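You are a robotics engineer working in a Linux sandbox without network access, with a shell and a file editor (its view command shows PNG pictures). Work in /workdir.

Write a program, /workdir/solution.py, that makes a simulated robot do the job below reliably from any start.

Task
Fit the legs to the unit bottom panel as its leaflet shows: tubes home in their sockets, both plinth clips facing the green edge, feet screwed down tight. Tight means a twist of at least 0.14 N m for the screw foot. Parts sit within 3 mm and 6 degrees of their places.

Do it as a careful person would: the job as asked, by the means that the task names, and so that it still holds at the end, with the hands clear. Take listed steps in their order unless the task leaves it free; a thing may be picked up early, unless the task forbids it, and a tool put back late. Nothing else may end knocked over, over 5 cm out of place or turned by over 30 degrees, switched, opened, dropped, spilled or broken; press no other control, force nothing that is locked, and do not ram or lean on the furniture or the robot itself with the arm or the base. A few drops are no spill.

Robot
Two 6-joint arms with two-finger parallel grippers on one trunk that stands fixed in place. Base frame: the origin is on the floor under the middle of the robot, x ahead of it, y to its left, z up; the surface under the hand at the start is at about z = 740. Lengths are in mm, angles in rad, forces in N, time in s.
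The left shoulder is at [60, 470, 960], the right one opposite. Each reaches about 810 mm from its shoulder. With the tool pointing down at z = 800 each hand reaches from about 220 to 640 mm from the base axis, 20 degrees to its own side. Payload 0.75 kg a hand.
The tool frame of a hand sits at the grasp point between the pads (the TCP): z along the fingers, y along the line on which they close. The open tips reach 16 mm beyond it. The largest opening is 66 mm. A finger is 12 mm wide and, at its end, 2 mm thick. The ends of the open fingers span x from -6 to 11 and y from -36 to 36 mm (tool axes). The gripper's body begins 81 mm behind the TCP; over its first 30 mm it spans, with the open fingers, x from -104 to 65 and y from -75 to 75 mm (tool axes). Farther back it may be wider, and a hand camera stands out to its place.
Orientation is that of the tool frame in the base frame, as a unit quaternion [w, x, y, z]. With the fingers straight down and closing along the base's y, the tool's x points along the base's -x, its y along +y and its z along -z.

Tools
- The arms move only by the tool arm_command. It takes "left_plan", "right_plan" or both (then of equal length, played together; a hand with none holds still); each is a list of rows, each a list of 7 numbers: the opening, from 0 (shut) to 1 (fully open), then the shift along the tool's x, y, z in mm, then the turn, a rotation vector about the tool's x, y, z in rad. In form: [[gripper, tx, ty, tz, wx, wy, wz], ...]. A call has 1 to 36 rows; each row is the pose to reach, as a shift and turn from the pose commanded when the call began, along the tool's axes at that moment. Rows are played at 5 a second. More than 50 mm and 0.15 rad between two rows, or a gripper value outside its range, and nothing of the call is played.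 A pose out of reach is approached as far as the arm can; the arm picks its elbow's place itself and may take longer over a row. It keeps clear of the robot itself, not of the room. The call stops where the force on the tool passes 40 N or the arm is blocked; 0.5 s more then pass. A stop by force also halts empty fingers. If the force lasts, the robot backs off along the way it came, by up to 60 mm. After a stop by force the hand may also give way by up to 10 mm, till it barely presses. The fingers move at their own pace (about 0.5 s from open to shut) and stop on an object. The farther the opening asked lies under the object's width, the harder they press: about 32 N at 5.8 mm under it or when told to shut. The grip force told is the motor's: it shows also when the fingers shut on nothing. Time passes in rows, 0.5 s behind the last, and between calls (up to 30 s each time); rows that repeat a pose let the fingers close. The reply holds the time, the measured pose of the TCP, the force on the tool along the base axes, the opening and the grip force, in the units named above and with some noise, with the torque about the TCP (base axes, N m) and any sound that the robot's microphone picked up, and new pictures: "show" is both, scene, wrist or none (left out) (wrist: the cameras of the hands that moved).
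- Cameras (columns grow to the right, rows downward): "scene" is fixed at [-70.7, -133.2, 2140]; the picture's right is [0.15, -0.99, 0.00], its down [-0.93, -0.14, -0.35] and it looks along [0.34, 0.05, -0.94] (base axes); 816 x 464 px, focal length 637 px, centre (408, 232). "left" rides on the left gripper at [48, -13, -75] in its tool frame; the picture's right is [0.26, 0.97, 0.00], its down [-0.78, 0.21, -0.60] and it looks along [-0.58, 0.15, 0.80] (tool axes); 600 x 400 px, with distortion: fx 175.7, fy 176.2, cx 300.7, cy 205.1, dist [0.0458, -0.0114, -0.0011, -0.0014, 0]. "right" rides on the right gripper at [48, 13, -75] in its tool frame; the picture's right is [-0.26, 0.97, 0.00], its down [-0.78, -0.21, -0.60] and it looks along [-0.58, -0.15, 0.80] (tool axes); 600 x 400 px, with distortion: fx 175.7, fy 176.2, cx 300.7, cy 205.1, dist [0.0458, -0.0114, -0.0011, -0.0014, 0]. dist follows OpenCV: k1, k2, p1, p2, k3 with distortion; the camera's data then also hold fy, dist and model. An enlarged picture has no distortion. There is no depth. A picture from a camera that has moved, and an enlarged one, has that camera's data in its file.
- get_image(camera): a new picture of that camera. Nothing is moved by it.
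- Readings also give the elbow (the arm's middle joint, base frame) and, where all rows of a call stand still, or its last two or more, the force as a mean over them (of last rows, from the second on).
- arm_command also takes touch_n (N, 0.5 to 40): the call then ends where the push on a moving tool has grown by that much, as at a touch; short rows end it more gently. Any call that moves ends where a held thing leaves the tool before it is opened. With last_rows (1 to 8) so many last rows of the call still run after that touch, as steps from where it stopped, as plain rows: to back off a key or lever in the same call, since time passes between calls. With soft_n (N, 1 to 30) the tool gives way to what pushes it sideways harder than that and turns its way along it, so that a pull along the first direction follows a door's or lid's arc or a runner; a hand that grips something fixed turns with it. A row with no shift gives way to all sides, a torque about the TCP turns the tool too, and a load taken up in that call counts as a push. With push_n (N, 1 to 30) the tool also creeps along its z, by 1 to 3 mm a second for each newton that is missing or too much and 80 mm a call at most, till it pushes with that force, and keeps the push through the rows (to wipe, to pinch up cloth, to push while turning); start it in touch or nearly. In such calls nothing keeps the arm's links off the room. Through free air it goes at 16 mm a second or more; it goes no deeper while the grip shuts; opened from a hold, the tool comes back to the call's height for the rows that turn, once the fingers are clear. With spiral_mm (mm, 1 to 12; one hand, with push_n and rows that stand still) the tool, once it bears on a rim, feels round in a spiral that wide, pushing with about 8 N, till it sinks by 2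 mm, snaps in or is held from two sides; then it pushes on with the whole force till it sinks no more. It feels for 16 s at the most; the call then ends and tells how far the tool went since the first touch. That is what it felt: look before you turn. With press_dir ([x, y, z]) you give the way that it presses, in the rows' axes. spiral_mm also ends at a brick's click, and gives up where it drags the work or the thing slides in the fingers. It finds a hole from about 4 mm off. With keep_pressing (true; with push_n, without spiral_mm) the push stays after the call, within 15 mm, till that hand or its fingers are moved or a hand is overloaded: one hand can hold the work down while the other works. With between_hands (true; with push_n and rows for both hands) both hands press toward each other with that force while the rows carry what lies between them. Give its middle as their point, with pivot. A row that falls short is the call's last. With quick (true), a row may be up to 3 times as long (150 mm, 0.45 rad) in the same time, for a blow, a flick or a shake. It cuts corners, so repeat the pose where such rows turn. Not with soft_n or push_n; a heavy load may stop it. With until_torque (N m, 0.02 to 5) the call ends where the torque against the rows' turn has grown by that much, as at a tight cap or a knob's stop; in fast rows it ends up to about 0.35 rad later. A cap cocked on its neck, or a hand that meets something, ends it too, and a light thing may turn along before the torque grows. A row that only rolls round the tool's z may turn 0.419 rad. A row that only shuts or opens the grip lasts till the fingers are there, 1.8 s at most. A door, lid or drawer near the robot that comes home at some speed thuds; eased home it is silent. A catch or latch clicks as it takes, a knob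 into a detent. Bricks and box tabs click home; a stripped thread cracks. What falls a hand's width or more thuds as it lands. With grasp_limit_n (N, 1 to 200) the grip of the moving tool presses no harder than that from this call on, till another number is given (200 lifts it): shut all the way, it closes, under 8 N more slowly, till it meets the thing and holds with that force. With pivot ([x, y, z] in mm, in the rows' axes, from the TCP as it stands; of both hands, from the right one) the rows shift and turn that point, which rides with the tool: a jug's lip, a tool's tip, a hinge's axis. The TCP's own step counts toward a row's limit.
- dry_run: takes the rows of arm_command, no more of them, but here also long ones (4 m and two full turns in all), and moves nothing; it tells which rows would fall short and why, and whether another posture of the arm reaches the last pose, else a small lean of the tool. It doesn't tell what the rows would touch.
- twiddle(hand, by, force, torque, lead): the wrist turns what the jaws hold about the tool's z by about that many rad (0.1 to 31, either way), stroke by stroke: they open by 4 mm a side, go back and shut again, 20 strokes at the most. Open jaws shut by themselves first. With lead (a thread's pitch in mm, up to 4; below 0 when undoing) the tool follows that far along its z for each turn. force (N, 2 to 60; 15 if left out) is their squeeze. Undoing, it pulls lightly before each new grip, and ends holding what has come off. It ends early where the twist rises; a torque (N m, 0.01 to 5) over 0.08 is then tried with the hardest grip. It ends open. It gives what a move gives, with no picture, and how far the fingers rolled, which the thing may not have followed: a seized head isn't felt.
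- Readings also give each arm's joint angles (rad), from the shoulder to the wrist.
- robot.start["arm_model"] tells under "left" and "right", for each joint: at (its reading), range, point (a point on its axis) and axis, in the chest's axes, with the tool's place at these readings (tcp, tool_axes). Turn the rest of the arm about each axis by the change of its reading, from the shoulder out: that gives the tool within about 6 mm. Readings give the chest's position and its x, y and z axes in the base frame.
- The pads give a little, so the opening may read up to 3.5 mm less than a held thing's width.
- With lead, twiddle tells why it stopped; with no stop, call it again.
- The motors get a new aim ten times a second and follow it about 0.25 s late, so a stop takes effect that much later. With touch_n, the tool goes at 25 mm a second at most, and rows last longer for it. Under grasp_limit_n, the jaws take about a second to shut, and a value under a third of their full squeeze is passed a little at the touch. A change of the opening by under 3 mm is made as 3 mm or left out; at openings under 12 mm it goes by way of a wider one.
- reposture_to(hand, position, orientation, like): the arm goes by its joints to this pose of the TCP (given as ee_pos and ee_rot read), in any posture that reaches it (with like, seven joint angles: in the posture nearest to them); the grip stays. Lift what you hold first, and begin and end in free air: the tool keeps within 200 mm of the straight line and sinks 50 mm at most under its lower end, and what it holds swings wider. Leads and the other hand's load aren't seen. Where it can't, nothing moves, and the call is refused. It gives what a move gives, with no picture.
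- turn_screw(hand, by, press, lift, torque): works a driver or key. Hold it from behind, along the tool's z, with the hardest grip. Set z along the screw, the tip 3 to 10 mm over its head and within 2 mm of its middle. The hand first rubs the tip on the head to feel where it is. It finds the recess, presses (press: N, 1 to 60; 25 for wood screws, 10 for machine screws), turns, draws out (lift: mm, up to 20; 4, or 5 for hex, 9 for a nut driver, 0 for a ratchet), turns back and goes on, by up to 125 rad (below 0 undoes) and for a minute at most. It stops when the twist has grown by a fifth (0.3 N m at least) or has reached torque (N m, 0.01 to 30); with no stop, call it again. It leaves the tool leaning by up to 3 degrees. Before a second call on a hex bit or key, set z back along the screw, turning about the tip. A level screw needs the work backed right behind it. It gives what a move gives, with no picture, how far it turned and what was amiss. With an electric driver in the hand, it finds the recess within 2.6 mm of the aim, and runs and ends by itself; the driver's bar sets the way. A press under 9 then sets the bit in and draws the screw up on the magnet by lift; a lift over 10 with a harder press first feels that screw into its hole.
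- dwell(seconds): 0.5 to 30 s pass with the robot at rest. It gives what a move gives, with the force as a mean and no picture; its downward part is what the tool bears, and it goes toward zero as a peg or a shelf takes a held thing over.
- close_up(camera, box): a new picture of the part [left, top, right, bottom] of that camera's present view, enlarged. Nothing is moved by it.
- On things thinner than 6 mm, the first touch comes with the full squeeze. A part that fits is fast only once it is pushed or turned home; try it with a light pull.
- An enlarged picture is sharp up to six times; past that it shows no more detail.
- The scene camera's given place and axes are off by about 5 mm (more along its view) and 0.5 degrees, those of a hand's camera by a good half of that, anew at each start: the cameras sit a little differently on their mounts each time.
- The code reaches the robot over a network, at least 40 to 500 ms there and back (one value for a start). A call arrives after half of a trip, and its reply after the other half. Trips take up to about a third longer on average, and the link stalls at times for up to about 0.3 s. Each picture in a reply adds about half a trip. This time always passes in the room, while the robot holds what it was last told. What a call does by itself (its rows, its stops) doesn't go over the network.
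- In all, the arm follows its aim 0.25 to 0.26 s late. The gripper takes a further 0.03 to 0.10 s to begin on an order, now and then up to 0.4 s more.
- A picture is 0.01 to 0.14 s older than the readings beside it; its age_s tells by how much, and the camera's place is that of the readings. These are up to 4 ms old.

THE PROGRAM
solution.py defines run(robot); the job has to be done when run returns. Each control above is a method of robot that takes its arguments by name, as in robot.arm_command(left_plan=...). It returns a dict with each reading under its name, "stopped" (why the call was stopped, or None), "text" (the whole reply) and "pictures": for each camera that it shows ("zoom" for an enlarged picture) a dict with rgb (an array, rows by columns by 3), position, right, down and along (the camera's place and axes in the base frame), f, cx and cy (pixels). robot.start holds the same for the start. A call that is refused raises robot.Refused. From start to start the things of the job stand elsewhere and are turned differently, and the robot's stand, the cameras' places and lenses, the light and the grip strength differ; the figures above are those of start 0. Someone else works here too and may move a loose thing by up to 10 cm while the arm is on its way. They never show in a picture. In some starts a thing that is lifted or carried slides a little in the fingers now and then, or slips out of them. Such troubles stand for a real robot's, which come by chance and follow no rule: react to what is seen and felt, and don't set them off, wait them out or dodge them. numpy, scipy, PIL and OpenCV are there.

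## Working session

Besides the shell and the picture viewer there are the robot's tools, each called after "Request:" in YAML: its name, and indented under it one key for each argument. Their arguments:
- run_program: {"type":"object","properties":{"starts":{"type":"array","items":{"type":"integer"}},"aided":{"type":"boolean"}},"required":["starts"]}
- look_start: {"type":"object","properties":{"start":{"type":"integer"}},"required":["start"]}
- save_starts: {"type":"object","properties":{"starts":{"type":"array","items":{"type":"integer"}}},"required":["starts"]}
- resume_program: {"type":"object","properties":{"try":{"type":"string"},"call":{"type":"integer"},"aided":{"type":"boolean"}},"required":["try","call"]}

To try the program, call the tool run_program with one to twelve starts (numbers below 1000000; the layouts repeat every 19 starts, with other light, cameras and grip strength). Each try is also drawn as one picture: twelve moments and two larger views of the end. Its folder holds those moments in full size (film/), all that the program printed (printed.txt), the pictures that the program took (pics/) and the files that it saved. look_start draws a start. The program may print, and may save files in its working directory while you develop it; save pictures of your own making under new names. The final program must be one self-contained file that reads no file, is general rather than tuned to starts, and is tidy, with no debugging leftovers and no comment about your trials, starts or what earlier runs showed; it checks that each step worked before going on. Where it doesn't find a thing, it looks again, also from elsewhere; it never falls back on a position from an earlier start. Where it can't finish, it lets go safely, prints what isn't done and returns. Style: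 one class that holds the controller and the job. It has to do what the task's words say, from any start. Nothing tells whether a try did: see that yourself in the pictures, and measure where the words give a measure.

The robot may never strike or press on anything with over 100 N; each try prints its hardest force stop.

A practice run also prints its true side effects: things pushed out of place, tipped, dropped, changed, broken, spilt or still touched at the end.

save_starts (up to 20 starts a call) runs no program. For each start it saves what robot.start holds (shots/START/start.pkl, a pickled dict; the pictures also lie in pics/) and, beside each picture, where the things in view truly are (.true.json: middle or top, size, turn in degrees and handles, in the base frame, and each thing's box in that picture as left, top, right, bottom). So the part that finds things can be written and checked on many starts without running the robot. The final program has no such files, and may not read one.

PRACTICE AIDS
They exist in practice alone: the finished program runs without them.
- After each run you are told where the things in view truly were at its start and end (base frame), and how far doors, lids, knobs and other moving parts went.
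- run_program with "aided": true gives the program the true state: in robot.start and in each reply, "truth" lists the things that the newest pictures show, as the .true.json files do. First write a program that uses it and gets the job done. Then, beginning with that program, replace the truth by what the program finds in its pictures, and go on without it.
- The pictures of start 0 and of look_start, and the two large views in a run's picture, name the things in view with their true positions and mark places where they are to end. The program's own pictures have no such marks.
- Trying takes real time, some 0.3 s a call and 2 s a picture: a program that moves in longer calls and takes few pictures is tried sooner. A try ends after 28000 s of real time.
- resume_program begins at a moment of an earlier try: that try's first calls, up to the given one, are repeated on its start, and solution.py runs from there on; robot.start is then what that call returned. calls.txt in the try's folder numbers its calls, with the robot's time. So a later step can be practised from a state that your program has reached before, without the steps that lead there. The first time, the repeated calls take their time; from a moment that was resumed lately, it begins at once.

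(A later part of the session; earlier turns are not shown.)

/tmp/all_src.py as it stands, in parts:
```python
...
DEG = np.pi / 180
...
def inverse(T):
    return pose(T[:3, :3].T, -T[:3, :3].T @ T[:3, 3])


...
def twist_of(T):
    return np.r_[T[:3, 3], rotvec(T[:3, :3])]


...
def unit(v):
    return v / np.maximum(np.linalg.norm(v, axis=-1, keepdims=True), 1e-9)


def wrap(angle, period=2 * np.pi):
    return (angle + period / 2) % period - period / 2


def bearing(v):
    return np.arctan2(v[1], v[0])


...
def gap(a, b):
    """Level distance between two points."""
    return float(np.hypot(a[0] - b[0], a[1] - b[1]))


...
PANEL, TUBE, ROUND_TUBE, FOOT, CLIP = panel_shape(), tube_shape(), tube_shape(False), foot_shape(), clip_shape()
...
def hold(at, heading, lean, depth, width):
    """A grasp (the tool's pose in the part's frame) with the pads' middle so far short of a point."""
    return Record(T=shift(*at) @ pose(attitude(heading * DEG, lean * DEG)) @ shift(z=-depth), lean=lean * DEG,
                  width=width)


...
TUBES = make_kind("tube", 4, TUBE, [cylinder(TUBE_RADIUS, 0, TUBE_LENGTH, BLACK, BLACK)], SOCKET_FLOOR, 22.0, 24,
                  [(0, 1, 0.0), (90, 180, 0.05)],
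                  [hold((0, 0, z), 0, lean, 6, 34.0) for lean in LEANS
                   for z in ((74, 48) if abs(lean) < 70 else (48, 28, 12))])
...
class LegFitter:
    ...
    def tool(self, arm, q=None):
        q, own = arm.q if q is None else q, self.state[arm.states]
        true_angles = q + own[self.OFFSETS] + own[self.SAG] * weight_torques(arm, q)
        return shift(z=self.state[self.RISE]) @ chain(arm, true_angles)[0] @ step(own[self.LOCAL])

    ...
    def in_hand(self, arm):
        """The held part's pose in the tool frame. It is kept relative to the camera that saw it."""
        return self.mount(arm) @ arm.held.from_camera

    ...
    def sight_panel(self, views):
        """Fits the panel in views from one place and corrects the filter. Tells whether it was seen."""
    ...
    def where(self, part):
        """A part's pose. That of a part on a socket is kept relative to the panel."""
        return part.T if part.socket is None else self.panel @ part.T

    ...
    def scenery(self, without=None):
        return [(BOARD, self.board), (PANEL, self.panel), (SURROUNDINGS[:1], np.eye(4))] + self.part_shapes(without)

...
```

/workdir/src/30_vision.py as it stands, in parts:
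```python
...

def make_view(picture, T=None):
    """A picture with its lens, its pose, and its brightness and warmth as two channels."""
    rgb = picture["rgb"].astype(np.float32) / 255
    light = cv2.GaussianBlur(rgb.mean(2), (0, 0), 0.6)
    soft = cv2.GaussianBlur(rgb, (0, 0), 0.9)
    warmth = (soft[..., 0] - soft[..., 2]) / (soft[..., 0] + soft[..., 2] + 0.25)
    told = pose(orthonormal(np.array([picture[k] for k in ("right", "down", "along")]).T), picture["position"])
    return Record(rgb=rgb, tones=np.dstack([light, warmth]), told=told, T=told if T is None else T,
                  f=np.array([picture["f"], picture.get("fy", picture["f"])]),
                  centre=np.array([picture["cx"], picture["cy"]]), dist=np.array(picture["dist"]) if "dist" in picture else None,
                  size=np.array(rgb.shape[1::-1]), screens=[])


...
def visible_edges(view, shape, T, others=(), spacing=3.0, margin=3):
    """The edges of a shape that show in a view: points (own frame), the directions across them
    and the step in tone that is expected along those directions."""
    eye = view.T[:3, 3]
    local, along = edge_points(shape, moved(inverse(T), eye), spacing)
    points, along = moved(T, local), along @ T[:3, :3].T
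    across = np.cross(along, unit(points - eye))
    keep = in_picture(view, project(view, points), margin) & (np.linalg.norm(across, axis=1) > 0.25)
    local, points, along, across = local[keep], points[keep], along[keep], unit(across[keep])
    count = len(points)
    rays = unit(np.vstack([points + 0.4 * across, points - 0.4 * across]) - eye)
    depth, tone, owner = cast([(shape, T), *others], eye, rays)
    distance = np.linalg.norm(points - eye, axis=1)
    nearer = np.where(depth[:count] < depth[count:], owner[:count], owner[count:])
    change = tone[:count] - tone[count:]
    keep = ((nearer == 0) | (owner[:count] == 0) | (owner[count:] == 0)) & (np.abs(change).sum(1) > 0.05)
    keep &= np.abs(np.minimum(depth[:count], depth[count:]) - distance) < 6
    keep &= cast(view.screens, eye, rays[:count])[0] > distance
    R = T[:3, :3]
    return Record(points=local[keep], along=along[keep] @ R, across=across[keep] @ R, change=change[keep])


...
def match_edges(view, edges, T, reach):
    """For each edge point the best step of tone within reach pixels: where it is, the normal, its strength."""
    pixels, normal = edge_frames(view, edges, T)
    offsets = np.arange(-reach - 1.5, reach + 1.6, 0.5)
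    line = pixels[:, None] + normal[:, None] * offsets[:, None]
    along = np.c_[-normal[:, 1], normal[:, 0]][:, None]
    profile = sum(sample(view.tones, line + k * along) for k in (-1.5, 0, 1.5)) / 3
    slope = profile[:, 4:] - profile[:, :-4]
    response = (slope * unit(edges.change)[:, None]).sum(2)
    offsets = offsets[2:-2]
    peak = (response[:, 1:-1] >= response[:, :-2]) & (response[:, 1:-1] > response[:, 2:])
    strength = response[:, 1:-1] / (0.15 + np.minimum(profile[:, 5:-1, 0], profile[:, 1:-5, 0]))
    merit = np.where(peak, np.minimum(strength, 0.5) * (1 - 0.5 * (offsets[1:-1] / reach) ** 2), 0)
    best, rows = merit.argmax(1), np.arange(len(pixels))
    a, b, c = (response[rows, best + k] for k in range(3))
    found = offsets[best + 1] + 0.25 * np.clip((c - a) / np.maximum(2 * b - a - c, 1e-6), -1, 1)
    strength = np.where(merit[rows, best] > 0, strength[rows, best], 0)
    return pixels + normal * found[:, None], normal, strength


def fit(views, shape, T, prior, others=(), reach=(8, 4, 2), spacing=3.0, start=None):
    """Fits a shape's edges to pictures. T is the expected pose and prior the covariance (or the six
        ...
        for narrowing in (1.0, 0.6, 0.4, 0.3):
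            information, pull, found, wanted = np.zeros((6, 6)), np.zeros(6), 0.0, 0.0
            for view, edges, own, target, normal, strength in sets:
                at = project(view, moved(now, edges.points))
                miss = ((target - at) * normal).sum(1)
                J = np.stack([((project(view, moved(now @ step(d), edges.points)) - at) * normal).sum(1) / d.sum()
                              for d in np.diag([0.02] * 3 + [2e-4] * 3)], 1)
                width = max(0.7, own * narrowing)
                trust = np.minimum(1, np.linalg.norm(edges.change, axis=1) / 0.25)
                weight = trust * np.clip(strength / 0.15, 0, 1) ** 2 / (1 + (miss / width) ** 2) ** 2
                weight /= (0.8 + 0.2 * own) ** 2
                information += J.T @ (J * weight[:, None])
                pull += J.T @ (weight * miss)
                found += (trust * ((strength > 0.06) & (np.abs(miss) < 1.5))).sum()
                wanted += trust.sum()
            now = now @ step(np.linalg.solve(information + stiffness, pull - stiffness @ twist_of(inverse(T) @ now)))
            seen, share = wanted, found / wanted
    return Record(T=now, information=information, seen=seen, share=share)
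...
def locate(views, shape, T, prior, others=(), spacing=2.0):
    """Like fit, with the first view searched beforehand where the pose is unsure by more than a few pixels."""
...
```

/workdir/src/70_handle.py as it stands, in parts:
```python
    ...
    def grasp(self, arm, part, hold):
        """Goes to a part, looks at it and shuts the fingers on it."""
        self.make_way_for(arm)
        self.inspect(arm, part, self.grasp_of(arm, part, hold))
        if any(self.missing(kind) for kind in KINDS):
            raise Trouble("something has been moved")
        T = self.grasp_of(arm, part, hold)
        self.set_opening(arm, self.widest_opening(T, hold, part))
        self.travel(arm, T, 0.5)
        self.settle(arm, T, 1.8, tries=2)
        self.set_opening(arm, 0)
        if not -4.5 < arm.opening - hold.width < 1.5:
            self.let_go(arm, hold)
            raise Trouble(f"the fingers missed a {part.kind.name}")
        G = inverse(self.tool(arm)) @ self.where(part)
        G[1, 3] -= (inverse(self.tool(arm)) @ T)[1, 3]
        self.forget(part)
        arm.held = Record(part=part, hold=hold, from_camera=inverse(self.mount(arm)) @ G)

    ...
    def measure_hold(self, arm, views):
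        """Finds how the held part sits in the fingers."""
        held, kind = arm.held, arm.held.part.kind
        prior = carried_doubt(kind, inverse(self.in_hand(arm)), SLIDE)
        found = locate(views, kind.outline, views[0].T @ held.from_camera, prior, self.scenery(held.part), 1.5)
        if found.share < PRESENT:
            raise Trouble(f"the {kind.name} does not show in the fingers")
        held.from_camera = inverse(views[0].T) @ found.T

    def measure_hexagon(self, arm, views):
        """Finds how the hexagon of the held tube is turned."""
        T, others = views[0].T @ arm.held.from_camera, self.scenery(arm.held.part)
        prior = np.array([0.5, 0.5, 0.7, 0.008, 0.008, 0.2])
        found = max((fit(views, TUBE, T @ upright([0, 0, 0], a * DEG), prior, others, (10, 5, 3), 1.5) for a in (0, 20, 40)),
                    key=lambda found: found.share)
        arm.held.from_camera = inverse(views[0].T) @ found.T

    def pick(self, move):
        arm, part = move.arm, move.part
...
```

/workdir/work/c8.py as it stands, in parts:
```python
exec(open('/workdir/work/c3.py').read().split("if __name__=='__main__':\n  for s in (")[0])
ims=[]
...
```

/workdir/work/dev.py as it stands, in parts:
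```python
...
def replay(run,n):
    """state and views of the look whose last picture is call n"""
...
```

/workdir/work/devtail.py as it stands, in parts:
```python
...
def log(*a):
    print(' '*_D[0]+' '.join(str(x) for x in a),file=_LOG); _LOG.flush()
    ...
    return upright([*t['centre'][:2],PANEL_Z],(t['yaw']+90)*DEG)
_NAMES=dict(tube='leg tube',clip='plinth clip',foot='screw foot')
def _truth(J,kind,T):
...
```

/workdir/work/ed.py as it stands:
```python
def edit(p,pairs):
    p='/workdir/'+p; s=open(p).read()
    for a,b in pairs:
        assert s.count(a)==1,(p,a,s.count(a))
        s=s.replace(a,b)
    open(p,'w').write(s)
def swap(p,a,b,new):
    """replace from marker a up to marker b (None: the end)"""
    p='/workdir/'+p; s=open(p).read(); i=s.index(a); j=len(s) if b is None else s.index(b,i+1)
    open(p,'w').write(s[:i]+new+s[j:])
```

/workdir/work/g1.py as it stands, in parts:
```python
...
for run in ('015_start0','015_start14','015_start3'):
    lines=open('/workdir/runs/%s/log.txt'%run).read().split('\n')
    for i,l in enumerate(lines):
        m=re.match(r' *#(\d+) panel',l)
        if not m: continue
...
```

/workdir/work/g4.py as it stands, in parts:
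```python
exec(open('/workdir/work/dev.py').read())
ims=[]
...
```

View /workdir/work/a.png

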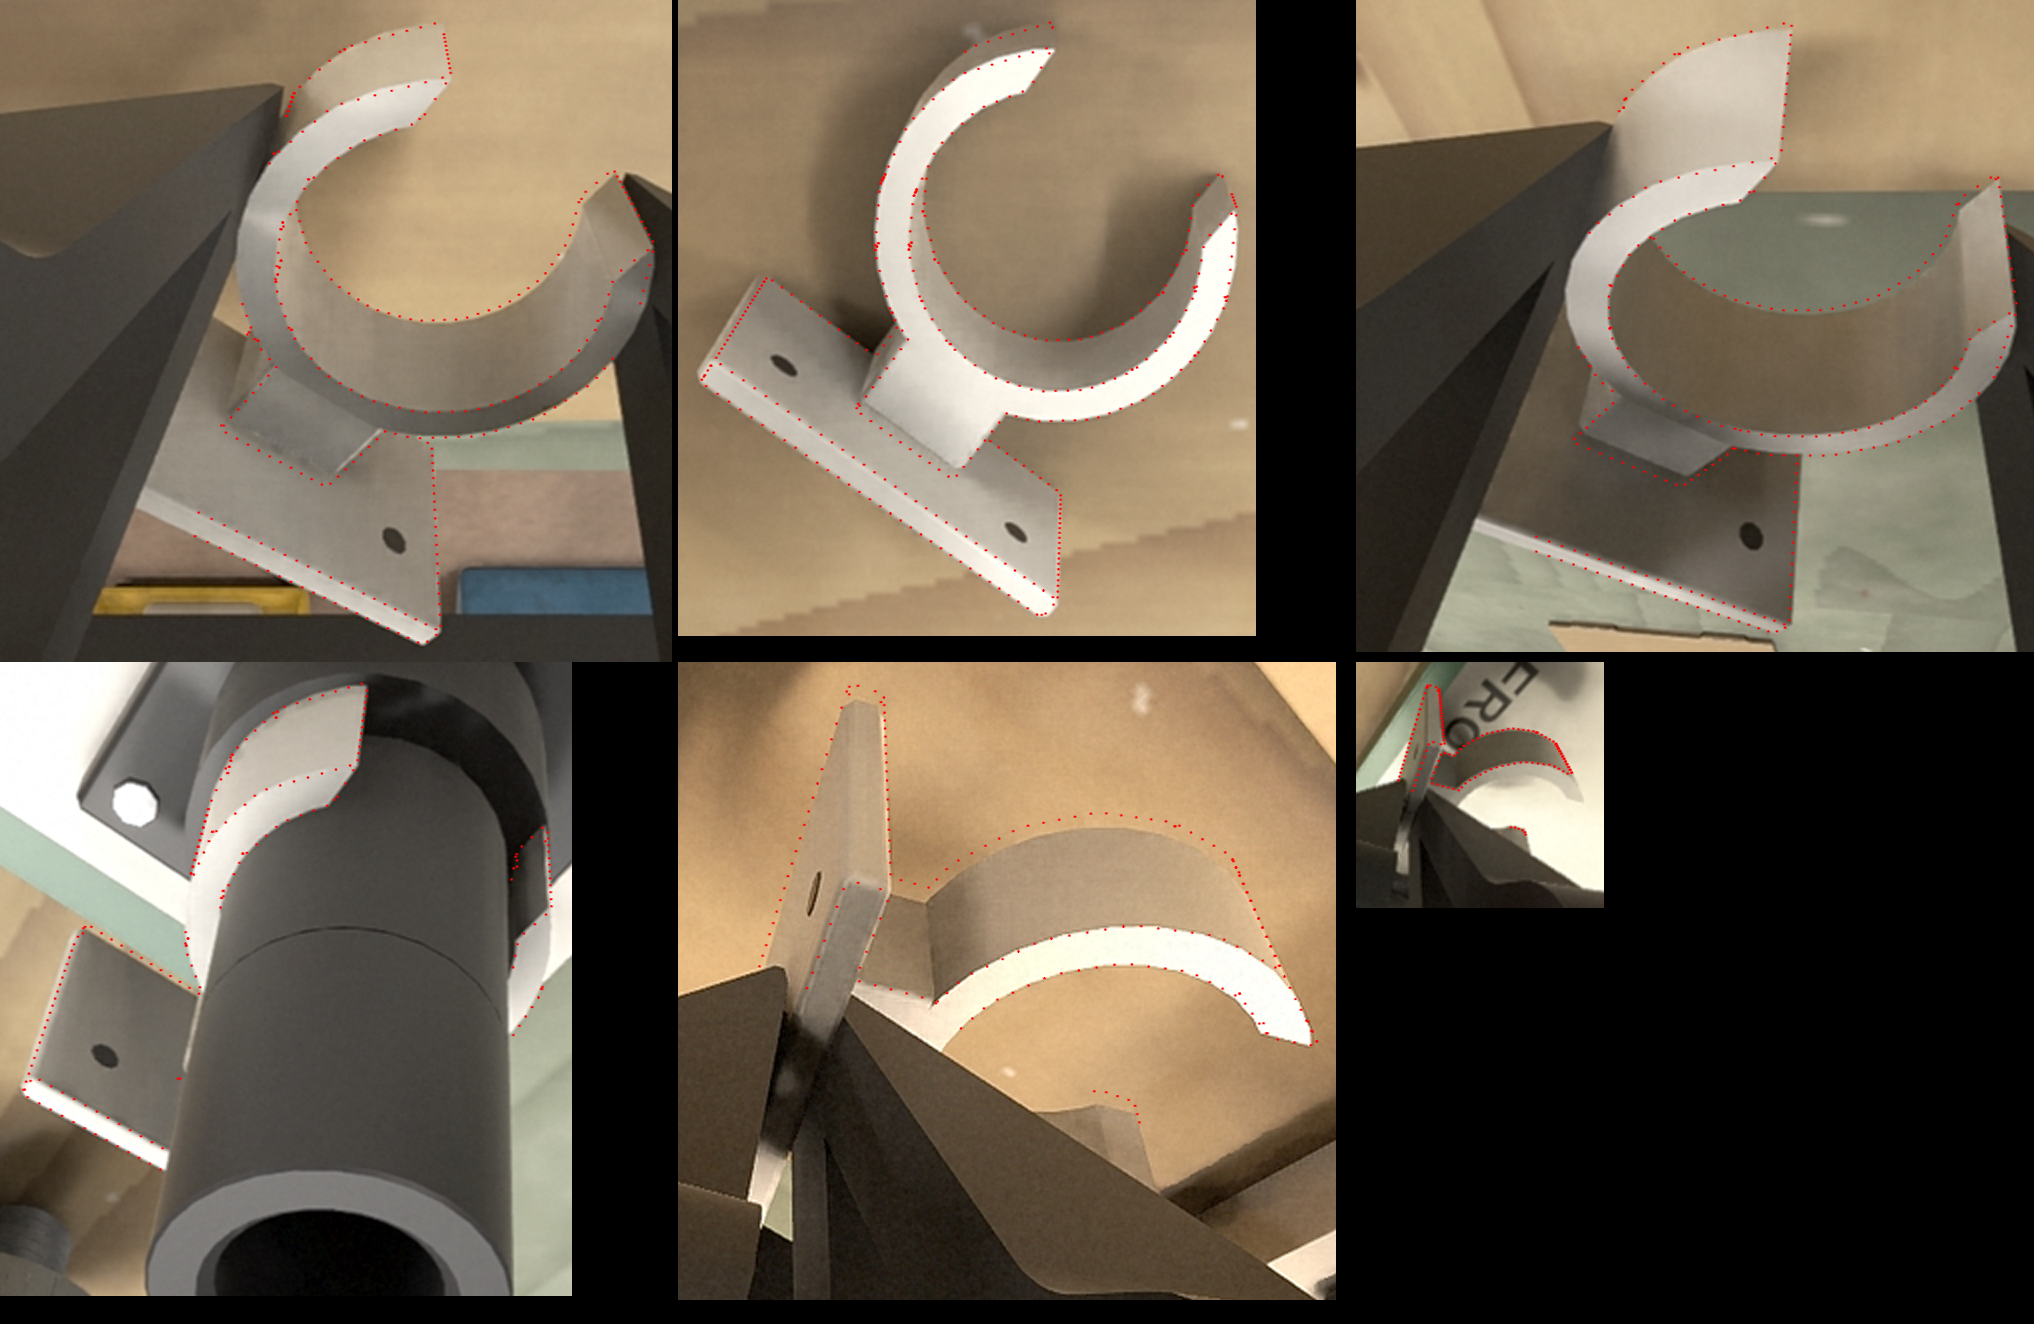

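```bash
cd /workdir && python3 - <<'EOF'
exec(open('/workdir/work/ed.py').read())
edit('src/30_vision.py',[
('''    keep = ((nearer == 0) | (owner[:count] == 0) | (owner[count:] == 0)) & (np.abs(change).sum(1) > 0.05)
''','''    outline = (owner[:count] != owner[count:]) & (nearer == 0)
    keep = ((owner[:count] == 0) | (owner[count:] == 0)) & ((np.abs(change).sum(1) > 0.05) | outline)
'''),
('''    response = (slope * unit(edges.change)[:, None]).sum(2)
''','''    response = np.maximum((slope * unit(edges.change)[:, None]).sum(2), ANY_STEP * np.linalg.norm(slope, axis=2))
'''),
("merit = np.where(peak, np.minimum(strength, 0.5) *","merit = np.where(peak, np.tanh(strength / SAT) *"),
('''                trust = np.minimum(1, np.linalg.norm(edges.change, axis=1) / 0.25)
                weight =''','''                trust = np.clip(np.linalg.norm(edges.change, axis=1) / 0.25, MIN_TRUST, 1)
                weight ='''),
("def make_view(","ANY_STEP, MIN_TRUST, SAT = 0.55, 0.4, 0.5\n\n\ndef make_view("),
])
edit('src/70_handle.py',[("found = locate(views, kind.outline, views[0].T @ held.from_camera","found = locate(views, held.shape, views[0].T @ held.from_camera"),
("arm.held = Record(part=part, hold=hold,","arm.held = Record(part=part, hold=hold, shape=part.kind.outline,"),
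("        arm.held.from_camera = inverse(views[0].T) @ found.T\n\n    def pick","        arm.held.from_camera, arm.held.shape = inverse(views[0].T) @ found.T, TUBE\n\n    def pick"),
("prior = np.array([0.5, 0.5, 0.7, 0.008, 0.008, 0.2])","prior = np.array([1.5, 1.5, 1.5, 0.02, 0.02, 0.25])"),
])
EOF
cat > work/g5.py <<'EOF'
exec(open('/workdir/work/dev.py').read())
import re
def cases(runs):
    out=[]
    for run in runs:
        lines=open('/workdir/runs/%s/log.txt'%run).read().split('\n')
        for i,l in enumerate(lines):
            m=re.match(r' *put #(\d+)',l); m2=m and re.match(r' *#(\d+) panel',lines[i+1])
            if m2:
                a=replay(run,int(m.group(1))); b=replay(run,int(m2.group(1)))
                if a[1].held is None: continue
                for J,arm,v in (a,b): J.sight_panel(v)
                out.append((run,int(m.group(1)),a,b,a[1].held.from_camera.copy()))
    return out
def bench(C,verbose=False):
    rows=[]
    for run,n,(J,arm,v),(J2,arm2,v2),G0 in C:
        h=arm.held; k=h.part.kind; h.from_camera=G0.copy(); h.shape=k.outline; sh=[]
        try:
            J.measure_hold(arm,v)
            if k is TUBES: J.measure_hexagon(arm,v)
            h2=arm2.held; h2.from_camera=h.from_camera.copy(); h2.shape=h.shape; J2.measure_hold(arm2,v2)
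        except Trouble as t: print(run,n,t); continue
        d=twist_of(inverse(h.from_camera)@h2.from_camera)*[1,1,1,57,57,57]
        s=[fit(w,h.shape,w[0].T@x.from_camera,[1e-3]*3+[1e-5]*3,K.scenery(x.part),(3,),1.5).share for w,x,K in ((v,h,J),(v2,h,J2),(v2,h2,J2))]
        ye=0
        if k is TUBES and h.hold.lean>.1:
            T=J.tool(arm)@J.in_hand(arm); t=min([t for t in J.truth if t['name']=='leg tube'],key=lambda t:gap(t['centre'],T[:3,3])); ye=wrap(bearing(T[:3,0])/DEG-t['yaw']-90,60)
        rows.append([np.hypot(*d[:2]),abs(d[2]),np.hypot(*d[3:5]),abs(ye),*s])
        if verbose: print(run[4:],n,k.name,'lean %d'%(h.hold.lean/DEG),d.round(1),'hex %.1f'%ye,np.round(s,2))
    r=np.array(rows); print('mean',r.mean(0),'median',np.median(r,0)[:4])
if __name__=='__main__':
    C=cases(sys.argv[1:]); bench(C,True)
    for ANY_STEP,MIN_TRUST,SAT in ((0,0,.5),(.55,0,.5),(.8,.4,.5),(.8,.6,1.0),(1,.6,.3)): print(ANY_STEP,MIN_TRUST,SAT,end=' '); bench(C)
EOF
python3 work/g5.py 015_start0 015_start14 015_start3
```

```text
start0 28 tube lean 0 [ 4.8 -3.  -1.5 -1.6 -2.2 -0. ] hex 0.0 [0.77 0.71 0.92]
start0 46 tube lean 20 [-0.2  0.  -0.1  0.   0.1  0. ] hex 0.5 [0.95 0.97 0.95]
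start0 65 tube lean 40 [-0.1  0.4 -0.1  0.7  0.1 -0. ] hex 1.3 [0.83 0.89 0.82]
start0 103 tube lean 20 [-0.1  0.3 -0.1  0.1  0.1  0. ] hex 1.3 [0.95 0.95 0.93]
start0 130 tube lean 20 [ 0.1  0.1 -0.1  0.1 -0.1  0. ] hex -0.0 [0.95 0.94 0.93]
start0 148 clip lean 10 [-0.5  1.   2.3 -0.5 -0.7 -0.4] hex 0.0 [0.66 0.9  0.87]
start14 28 tube lean 29 [-0.2  3.2 -2.7  4.2  0.3 -0. ] hex 0.0 [0.93 0.75 0.72]
start14 48 tube lean 20 [-0.2  0.3 -0.4  0.1  0.   0. ] hex 0.0 [0.94 0.9  0.89]
start14 68 tube lean 20 [-0.1  0.2  0.   0.1  0.1  0. ] hex 0.8 [0.93 0.88 0.92]
start14 97 tube lean 20 [-0.1 -0.  -0.1 -0.   0.   0. ] hex 0.2 [0.92 0.94 0.83]
start14 132 clip lean 20 [-0.  -0.2 -0.3 -0.1  0.3 -0.1] hex 0.0 [0.79 0.76 0.83]
start3 28 tube lean 0 [ 2.3 -5.2 -1.4 -2.7 -1.1 -0. ] hex 0.0 [0.73 0.57 0.83]
start3 46 tube lean 20 [-0.2  0.2 -0.1  0.1  0.1 -0. ] hex 0.1 [0.94 0.91 0.92]
start3 69 tube lean 29 [ 0.8  1.9 -3.3  3.7 -1.5  0. ] hex -0.2 [0.89 0.87 0.74]
start3 88 tube lean 20 [ 0.1  0.3 -0.1  0.2 -0.   0. ] hex -0.2 [0.94 0.92 0.93]
start3 108 tube lean 20 [ 0.   0.1  0.   0.1 -0.  -0. ] hex -0.2 [0.95 0.93 0.94]
start3 135 clip lean 10 [-0.2  0.1  0.6 -1.  -0.6 -0.4] hex 0.0 [0.79 0.61 0.84]
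mean [1.21 0.77 1.04 0.28 0.87 0.85 0.87] median [0.35 0.13 0.17 0.14]
0 0 0.5 mean [1.08 0.94 1.08 0.33 0.79 0.7  0.76] median [0.31 0.26 0.34 0.11]
0.55 0 0.5 mean [0.96 0.61 0.63 0.27 0.89 0.87 0.89] median [0.25 0.13 0.16 0.04]
0.8 0.4 0.5 mean [1.05 0.51 0.74 0.26 0.89 0.86 0.89] median [0.31 0.13 0.13 0.1 ]
0.8 0.6 1.0 mean [1.13 0.64 0.81 0.26 0.88 0.85 0.9 ] median [0.31 0.13 0.13 0.14]
1 0.6 0.3 mean [1.26 0.94 1.17 0.3  0.89 0.85 0.88] median [0.34 0.36 0.18 0.05]
```

```bash
cd /workdir && ls -la src work && wc -l src/*.py && cat work/build.sh && cat src/0*.py src/10*.py src/20*.py
```

```text
src:
total 116
drwxr-xr-x 2 agent agent  4096 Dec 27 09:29 .
drwxr-xr-x 9 agent agent  4096 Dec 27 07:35 ..
-rw-r--r-- 1 agent agent  2256 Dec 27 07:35 10_geometry.py
-rw-r--r-- 1 agent agent  8068 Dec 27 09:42 20_shapes.py
-rw-r--r-- 1 agent agent  9398 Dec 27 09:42 30_vision.py
-rw-r--r-- 1 agent agent  8502 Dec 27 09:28 35_search.py
-rw-r--r-- 1 agent agent  3446 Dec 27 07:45 40_arm.py
-rw-r--r-- 1 agent agent  8757 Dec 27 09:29 45_plan.py
-rw-r--r-- 1 agent agent 11548 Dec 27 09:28 50_control.py
-rw-r--r-- 1 agent agent  4329 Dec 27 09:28 55_travel.py
-rw-r--r-- 1 agent agent  5032 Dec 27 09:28 60_route.py
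-rw-r--r-- 1 agent agent  8562 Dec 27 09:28 65_find.py
-rw-r--r-- 1 agent agent  7467 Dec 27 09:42 70_handle.py
-rw-r--r-- 1 agent agent  3982 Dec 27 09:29 75_screw.py
-rw-r--r-- 1 agent agent  1310 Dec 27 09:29 80_job.py

work:
total 24052
drwxr-xr-x 2 agent agent    4096 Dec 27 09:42 .
drwxr-xr-x 9 agent agent    4096 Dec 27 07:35 ..
-rw-r--r-- 1 agent agent 2187252 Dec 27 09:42 a.png
-rw-r--r-- 1 agent agent     903 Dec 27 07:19 a1.py
-rw-r--r-- 1 agent agent    1401 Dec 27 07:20 a2.py
-rw-r--r-- 1 agent agent    1036 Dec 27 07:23 a3.py
-rw-r--r-- 1 agent agent    1588 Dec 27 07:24 a4.py
-rw-r--r-- 1 agent agent    1844 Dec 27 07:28 a5.py
-rw-r--r-- 1 agent agent     622 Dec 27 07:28 a6.py
-rw-r--r-- 1 agent agent    1743 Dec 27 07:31 a7.py
-rw-r--r-- 1 agent agent    1828 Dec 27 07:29 a8.py
-rw-r--r-- 1 agent agent     896 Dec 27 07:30 a9.py
-rw-r--r-- 1 agent agent 2685819 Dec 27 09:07 b.png
-rw-r--r-- 1 agent agent     874 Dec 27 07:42 b1.py
-rw-r--r-- 1 agent agent     838 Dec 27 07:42 b2.py
-rw-r--r-- 1 agent agent     997 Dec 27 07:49 b3.py
-rw-r--r-- 1 agent agent    1196 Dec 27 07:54 b4.py
-rw-r--r-- 1 agent agent     593 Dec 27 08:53 b5.py
-rw-r--r-- 1 agent agent    1243 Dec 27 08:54 b6.py
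-rw-r--r-- 1 agent agent    2721 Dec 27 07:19 base.py
-rwxr-xr-x 1 agent agent     113 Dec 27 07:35 build.sh
-rw-r--r-- 1 agent agent    2357 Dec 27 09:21 c1.py
-rw-r--r-- 1 agent agent    1052 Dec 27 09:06 c2.py
-rw-r--r-- 1 agent agent    1696 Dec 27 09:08 c3.py
-rw-r--r-- 1 agent agent     724 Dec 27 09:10 c4.py
-rw-r--r-- 1 agent agent    1127 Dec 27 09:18 c5.py
-rw-r--r-- 1 agent agent     612 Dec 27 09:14 c6.py
-rw-r--r-- 1 agent agent    1103 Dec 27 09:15 c7.py
-rw-r--r-- 1 agent agent     742 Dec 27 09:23 c8.py
-rw-r--r-- 1 agent agent 7801009 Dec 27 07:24 cal.pkl
-rw-r--r-- 1 agent agent    2812 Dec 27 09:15 d1.py
-rw-r--r-- 1 agent agent    4126 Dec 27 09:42 dev.py
-rw-r--r-- 1 agent agent    5675 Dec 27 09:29 devtail.py
-rw-r--r-- 1 agent agent    1590 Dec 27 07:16 e1.py
-rw-r--r-- 1 agent agent     736 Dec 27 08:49 e10.py
-rw-r--r-- 1 agent agent    2053 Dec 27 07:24 e2.py
-rw-r--r-- 1 agent agent    1778 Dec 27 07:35 e3.py
-rw-r--r-- 1 agent agent    1056 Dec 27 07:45 e4.py
-rw-r--r-- 1 agent agent     874 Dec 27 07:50 e5.py
-rw-r--r-- 1 agent agent    1833 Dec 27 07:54 e6.py
-rw-r--r-- 1 agent agent    1542 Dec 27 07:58 e7.py
-rw-r--r-- 1 agent agent     859 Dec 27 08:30 e8.py
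-rw-r--r-- 1 agent agent    1301 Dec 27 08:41 e9.py
-rw-r--r-- 1 agent agent     393 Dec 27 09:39 ed.py
-rw-r--r-- 1 agent agent    3088 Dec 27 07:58 ex.py
-rw-r--r-- 1 agent agent    1388 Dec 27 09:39 g1.py
-rw-r--r-- 1 agent agent    1464 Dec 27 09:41 g2.py
-rw-r--r-- 1 agent agent     806 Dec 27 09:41 g3.py
-rw-r--r-- 1 agent agent    1099 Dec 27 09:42 g4.py
-rw-r--r-- 1 agent agent    1946 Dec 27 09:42 g5.py
-rwxr-xr-x 1 agent agent     205 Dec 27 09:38 lg.sh
-rw-r--r-- 1 agent agent 2488120 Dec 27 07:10 m0.png
-rw-r--r-- 1 agent agent 2525474 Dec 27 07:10 m1.png
-rw-r--r-- 1 agent agent 2452242 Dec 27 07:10 m2.png
-rw-r--r-- 1 agent agent 2355758 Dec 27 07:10 m3.png
-rw-r--r-- 1 agent agent 1834668 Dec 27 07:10 m4.png
-rw-r--r-- 1 agent agent     580 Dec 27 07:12 mont.py
-rwxr-xr-x 1 agent agent     316 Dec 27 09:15 par.sh
-rw-r--r-- 1 agent agent     838 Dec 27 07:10 survey.py
-rw-r--r-- 1 agent agent   49493 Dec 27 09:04 truths.pkl
-rw-r--r-- 1 agent agent     308 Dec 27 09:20 v1.py
-rw-r--r-- 1 agent agent     782 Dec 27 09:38 v2.py
-rw-r--r-- 1 agent agent     835 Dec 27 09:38 v3.py
-rw-r--r-- 1 agent agent     743 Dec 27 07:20 vis0.py
  100 src/10_geometry.py
  161 src/20_shapes.py
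  166 src/30_vision.py
  155 src/35_search.py
   66 src/40_arm.py
  152 src/45_plan.py
  227 src/50_control.py
   75 src/55_travel.py
   79 src/60_route.py
  145 src/65_find.py
  142 src/70_handle.py
   66 src/75_screw.py
   34 src/80_job.py
 1568 total
#!/bin/bash
cd /workdir; cat src/[0-8]*.py work/devtail.py "$@" > solution.py; python3 -m py_compile solution.py
from types import SimpleNamespace as Record

import cv2
import numpy as np
from scipy.spatial import ConvexHull
from scipy.spatial.transform import Rotation

DEG = np.pi / 180
UP = np.array([0.0, 0.0, 1.0])


# ---------------------------------------------------------------- geometry

def pose(R=np.eye(3), p=(0, 0, 0)):
    T = np.eye(4)
    T[:3, :3], T[:3, 3] = R, p
    return T


def inverse(T):
    return pose(T[:3, :3].T, -T[:3, :3].T @ T[:3, 3])


def rot(vector):
    return cv2.Rodrigues(np.asarray(vector, float))[0]


def rotvec(R):
    return Rotation.from_matrix(R).as_rotvec()


def shift(x=0.0, y=0.0, z=0.0):
    return pose(p=(x, y, z))


def upright(p, yaw=0.0):
    return pose(rot(UP * yaw), p)


def step(twist):
    """The pose for a shift and a rotation vector."""
    return pose(rot(twist[3:]), twist[:3])


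def twist_of(T):
    return np.r_[T[:3, 3], rotvec(T[:3, :3])]


def moved(T, points):
    return np.asarray(points, float) @ T[:3, :3].T + T[:3, 3]


def adjoint(T):
    """Carries small twists from the frame T into the frame that T is given in."""
    R = T[:3, :3]
    return np.block([[R, np.cross(T[:3, 3], R.T).T], [np.zeros((3, 3)), R]])


def unit(v):
    return v / np.maximum(np.linalg.norm(v, axis=-1, keepdims=True), 1e-9)


def wrap(angle, period=2 * np.pi):
    return (angle + period / 2) % period - period / 2


def bearing(v):
    return np.arctan2(v[1], v[0])


def flat(angle):
    return np.array([np.cos(angle), np.sin(angle), 0.0])


def gap(a, b):
    """Level distance between two points."""
    return float(np.hypot(a[0] - b[0], a[1] - b[1]))


def attitude(heading, lean):
    """Tool axes with the jaws level and the fingers leaning from straight down toward a heading."""
    return rot(UP * heading) @ rot([0, np.pi - lean, 0])


def orthonormal(M):
    u, _, vt = np.linalg.svd(np.asarray(M, float))
    return u @ vt


def between(A, B, share):
    """The pose that share of the way from A to B."""
    turn = rotvec(A[:3, :3].T @ B[:3, :3])
    return pose(A[:3, :3] @ rot(turn * share), A[:3, 3] + (B[:3, 3] - A[:3, 3]) * share)


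def apart(A, B):
    """Distance and angle between two poses."""
    d = twist_of(inverse(A) @ B)
    return np.linalg.norm(d[:3]), np.linalg.norm(d[3:])


# ---------------------------------------------------------------- shapes of the parts

def polygon(radius, corners, middle=(0, 0)):
    a = np.arange(corners) * 2 * np.pi / corners
    return np.c_[np.cos(a), np.sin(a)] * radius + middle


def rectangle(x0, x1, y0, y1):
    return np.array([[x0, y0], [x1, y0], [x1, y1], [x0, y1]], float)


def sides(outline):
    """Outward normals and offsets of a convex outline that runs anticlockwise."""
    d = np.roll(outline, -1, 0) - outline
    n = unit(np.c_[d[:, 1], -d[:, 0]])
    return n, (n * outline).sum(1)


def prism(outline, z0, z1, top, side, mark=None, radius=None, bevel=0.0):
    """A convex upright solid with the tones of its faces. mark is (outline, tone, depth) of a patch or a hole in
    its top. A round one may have a bevel round its top."""
    n, offset = sides(outline)
    middle = np.r_[outline.mean(0), (z0 + z1) / 2]
    planes = [np.c_[n, 0 * offset, offset], [[0, 0, -1, -z0], [0, 0, 1, z1]]]
    rings = [(outline, z0), (outline, z1 - bevel)] + ([(mark[0], z1 - mark[2])] if mark else [])
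    if bevel:
        planes.insert(0, np.c_[n, 1 + 0 * offset, offset + z1 - bevel])
        rings.append((outline - bevel * unit(outline - middle[:2]), z1))
    planes = np.vstack(planes)
    return Record(outline=outline, z0=z0, z1=z1, top=top, side=side, mark=mark, radius=radius, rings=rings,
                  normals=planes[:, :3], offsets=planes[:, 3], middle=middle,
                  bound=np.hypot(np.linalg.norm(outline - middle[:2], axis=1).max(), (z1 - z0) / 2))


def cylinder(radius, z0, z1, top, side, mark=None, middle=(0, 0), bevel=0.0):
    return prism(polygon(radius, 32, middle), z0, z1, top, side, mark, radius, bevel)


# A tone is what a face is expected to look like: (brightness, warmth of colour).
HOLE, BLACK, BLACK_TOP = (0.0, 0.0), (0.12, 0.0), (0.2, 0.0)
GREY, GREY_TOP = (0.27, 0.0), (0.52, 0.0)
WHITE, WHITE_TOP, GREEN = (0.66, 0.0), (1.0, 0.0), (0.4, 0.0)
WOOD, TABLE = (0.55, 0.35), (0.5, 0.15)

TABLE_Z, BOARD_Z, PANEL_Z = 740.0, 749.0, 767.0
SOCKETS = np.array([[-75.0, 105.0], [-75.0, -105.0], [75.0, 105.0], [75.0, -105.0]])  # green edge first
COLLAR_TOP, SOCKET_FLOOR = 30.0, 8.0  # over the panel's face
THREAD_START, THREAD_END, PITCH = 90.0, 78.0, 3.0  # where a foot's stem ends, over the panel's face
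TUBE_LENGTH, TUBE_RADIUS, HEX_LENGTH = 96.0, 17.0, 22.0
FOOT_HEIGHT, FOOT_RADIUS, STEM_LENGTH = 44.0, 26.0, 30.0
CLIP_HEIGHT, RING_HEIGHT, RING_RADIUS, PLATE_FACE = 32.0, 19.0, 21.5, 34.4


def panel_shape():
    """Origin in the middle of the top face, x away from the green edge."""
    solids = [prism(rectangle(-125, 125, -150, 150), -18, 0, WHITE_TOP, (0.55, 0.2),
                    (rectangle(-126, -117, -150, 150), GREEN, 0))]
    for x, y in SOCKETS:
        solids.append(prism(rectangle(x - 30, x + 30, y - 30, y + 30), 0, 8, BLACK_TOP, BLACK))
        solids.append(cylinder(23, 8, COLLAR_TOP, BLACK_TOP, BLACK, (polygon(17.5, 6, (x, y)), HOLE, 0), (x, y)))
    return solids


def tube_shape(with_hex=True):
    """Origin at the hexagonal end, with a corner of it along x."""
    end = (prism(polygon(17, 6), 1, HEX_LENGTH, BLACK, BLACK) if with_hex
           else cylinder(15.8, 1, HEX_LENGTH, BLACK, BLACK))
    bore = (polygon(10.75, 32), HOLE, 1.5)
    return [end, cylinder(TUBE_RADIUS, HEX_LENGTH, TUBE_LENGTH, BLACK_TOP, BLACK, bore, bevel=0.4)]


def foot_shape():
    """Origin at the end of the stem."""
    return [cylinder(9.5, 0, STEM_LENGTH, BLACK, BLACK),
            cylinder(FOOT_RADIUS, STEM_LENGTH, FOOT_HEIGHT, GREY_TOP, GREY)]


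def clip_shape():
    """Origin under the middle of the ring, x from the plate toward the ring's mouth."""
    solids = [prism(rectangle(-PLATE_FACE, 3.3 - PLATE_FACE, -25, 25), 0, CLIP_HEIGHT, WHITE_TOP, WHITE),
              prism(rectangle(3 - PLATE_FACE, -19, -7.6, 7.6), 0, RING_HEIGHT, WHITE_TOP, WHITE)]
    inner = np.linspace(48, 312, 14)
    outer = np.r_[39, inner[1:-1], 321]
    for k in range(13):
        piece = [flat(inner[k] * DEG) * 17.5, flat(outer[k] * DEG) * RING_RADIUS,
                 flat(outer[k + 1] * DEG) * RING_RADIUS, flat(inner[k + 1] * DEG) * 17.5]
        solids.append(prism(np.array(piece)[:, :2], 0, RING_HEIGHT, WHITE_TOP, WHITE))
    return solids


def finger_shape(side):
    """A hull round one finger, with the origin in its pad."""
    corners = np.array([[k * x, side * y, z] for k in (-1, 1) for x, y, z in
                        [(7.5, -0.5, 17), (7.5, 3, 17), (19, -0.5, -36), (19, 20, -32), (30, -0.5, -54),
                         (30, 27, -54), (30, -0.5, -85), (30, 27, -85)]])
    planes = np.unique(ConvexHull(corners).equations.round(5), axis=0)
    return [Record(normals=planes[:, :3], offsets=-planes[:, 3], top=BLACK, side=BLACK, mark=None,
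                   middle=np.array([0, side * 12, -40.0]), bound=62)]


FINGERS = {side: finger_shape(side) for side in (-1, 1)}
PANEL, TUBE, ROUND_TUBE, FOOT, CLIP = panel_shape(), tube_shape(), tube_shape(False), foot_shape(), clip_shape()
BOARD = [prism(rectangle(-150, 150, -420, 420), -9, 0, WOOD, WOOD),
         prism(rectangle(-48, 105, 192, 336), 0, 20, WOOD, WOOD),
         prism(rectangle(-87, 73, -345, -195), 0, 28, WOOD, WOOD)]
LEAFLET_LEAN = 28.7 * DEG
LEAFLET = [prism(rectangle(-1, 1, -208, 208), 0, 302, WHITE, WHITE)]
SURROUNDINGS = [prism(rectangle(-500, 1500, -1500, 1500), 0, TABLE_Z, TABLE, TABLE),
                prism(rectangle(-500, 180, -600, 600), 0, 810, BLACK, BLACK),
                *(cylinder(115, 0, 1020, BLACK, BLACK, middle=(60, y)) for y in (-470, 470))]


def cast(things, eye, rays):
    """Distance, tone and number of the first of the (shape, pose) things that each ray meets."""
    depth = np.full(len(rays), np.inf)
    tone = np.tile(WOOD, (len(rays), 1))
    owner = np.full(len(rays), -1)
    for number, (shape, T) in enumerate(things):
        origin, d = moved(inverse(T), eye), rays @ T[:3, :3]
        for s in shape:
            to = s.middle - origin
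            along = d @ to
            near = np.flatnonzero((to @ to - along ** 2 < s.bound ** 2) & (along > -s.bound))
            if not len(near):
                continue
            slope = d[near] @ s.normals.T
            t = (s.offsets - s.normals @ origin) / np.where(np.abs(slope) < 1e-9, 1e-9, slope)
            entering = np.where(slope <= -1e-9, t, -np.inf)
            first, face = entering.max(1), entering.argmax(1)
            hit = (first < np.where(slope > -1e-9, t, np.inf).min(1)) & (first > 0) & (first < depth[near])
            k, on_top = near[hit], face[hit] == len(s.normals) - 1
            depth[k], owner[k] = first[hit], number
            tone[k] = np.where(on_top[:, None], s.top, s.side)
            if s.mark is not None:
                n, offset = sides(s.mark[0])
                spot = (origin + d[k] * (depth[k] + s.mark[2] / np.maximum(-d[k, 2], 0.05))[:, None])[:, :2]
                tone[k[on_top & (spot @ n.T < offset).all(1)]] = s.mark[1]
    return depth, tone, owner


def edge_points(shape, eye, spacing):
    """Points and directions along all creases, marks and contours of a shape seen from eye."""
    lines = []
    for s in shape:
        for outline, z in s.rings:
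            a = np.c_[outline, np.full(len(outline), z)]
            lines.append(np.stack([a, np.roll(a, -1, 0)], 1))
        posts = s.outline
        if s.radius:
            to = eye[:2] - s.middle[:2]
            half = np.arccos(min(1.0, s.radius / max(np.linalg.norm(to), 1e-6)))
            posts = np.array([s.middle[:2] + s.radius * flat(bearing(to) + k * half)[:2] for k in (-1, 1)])
        lines.append(np.stack([np.c_[posts, np.full(len(posts), z)] for z in (s.z0, s.z1)], 1))
    lines = np.concatenate(lines)
    d = lines[:, 1] - lines[:, 0]
    count = np.maximum(1, np.round(np.linalg.norm(d, axis=1) / spacing)).astype(int)
    k = np.repeat(np.arange(len(lines)), count)
    share = (np.arange(len(k)) - np.repeat(np.cumsum(count) - count, count) + 0.5) / count[k]
    return lines[k, 0] + d[k] * share[:, None], unit(d[k])
cat: 'src/0*.py': No such file or directory
```

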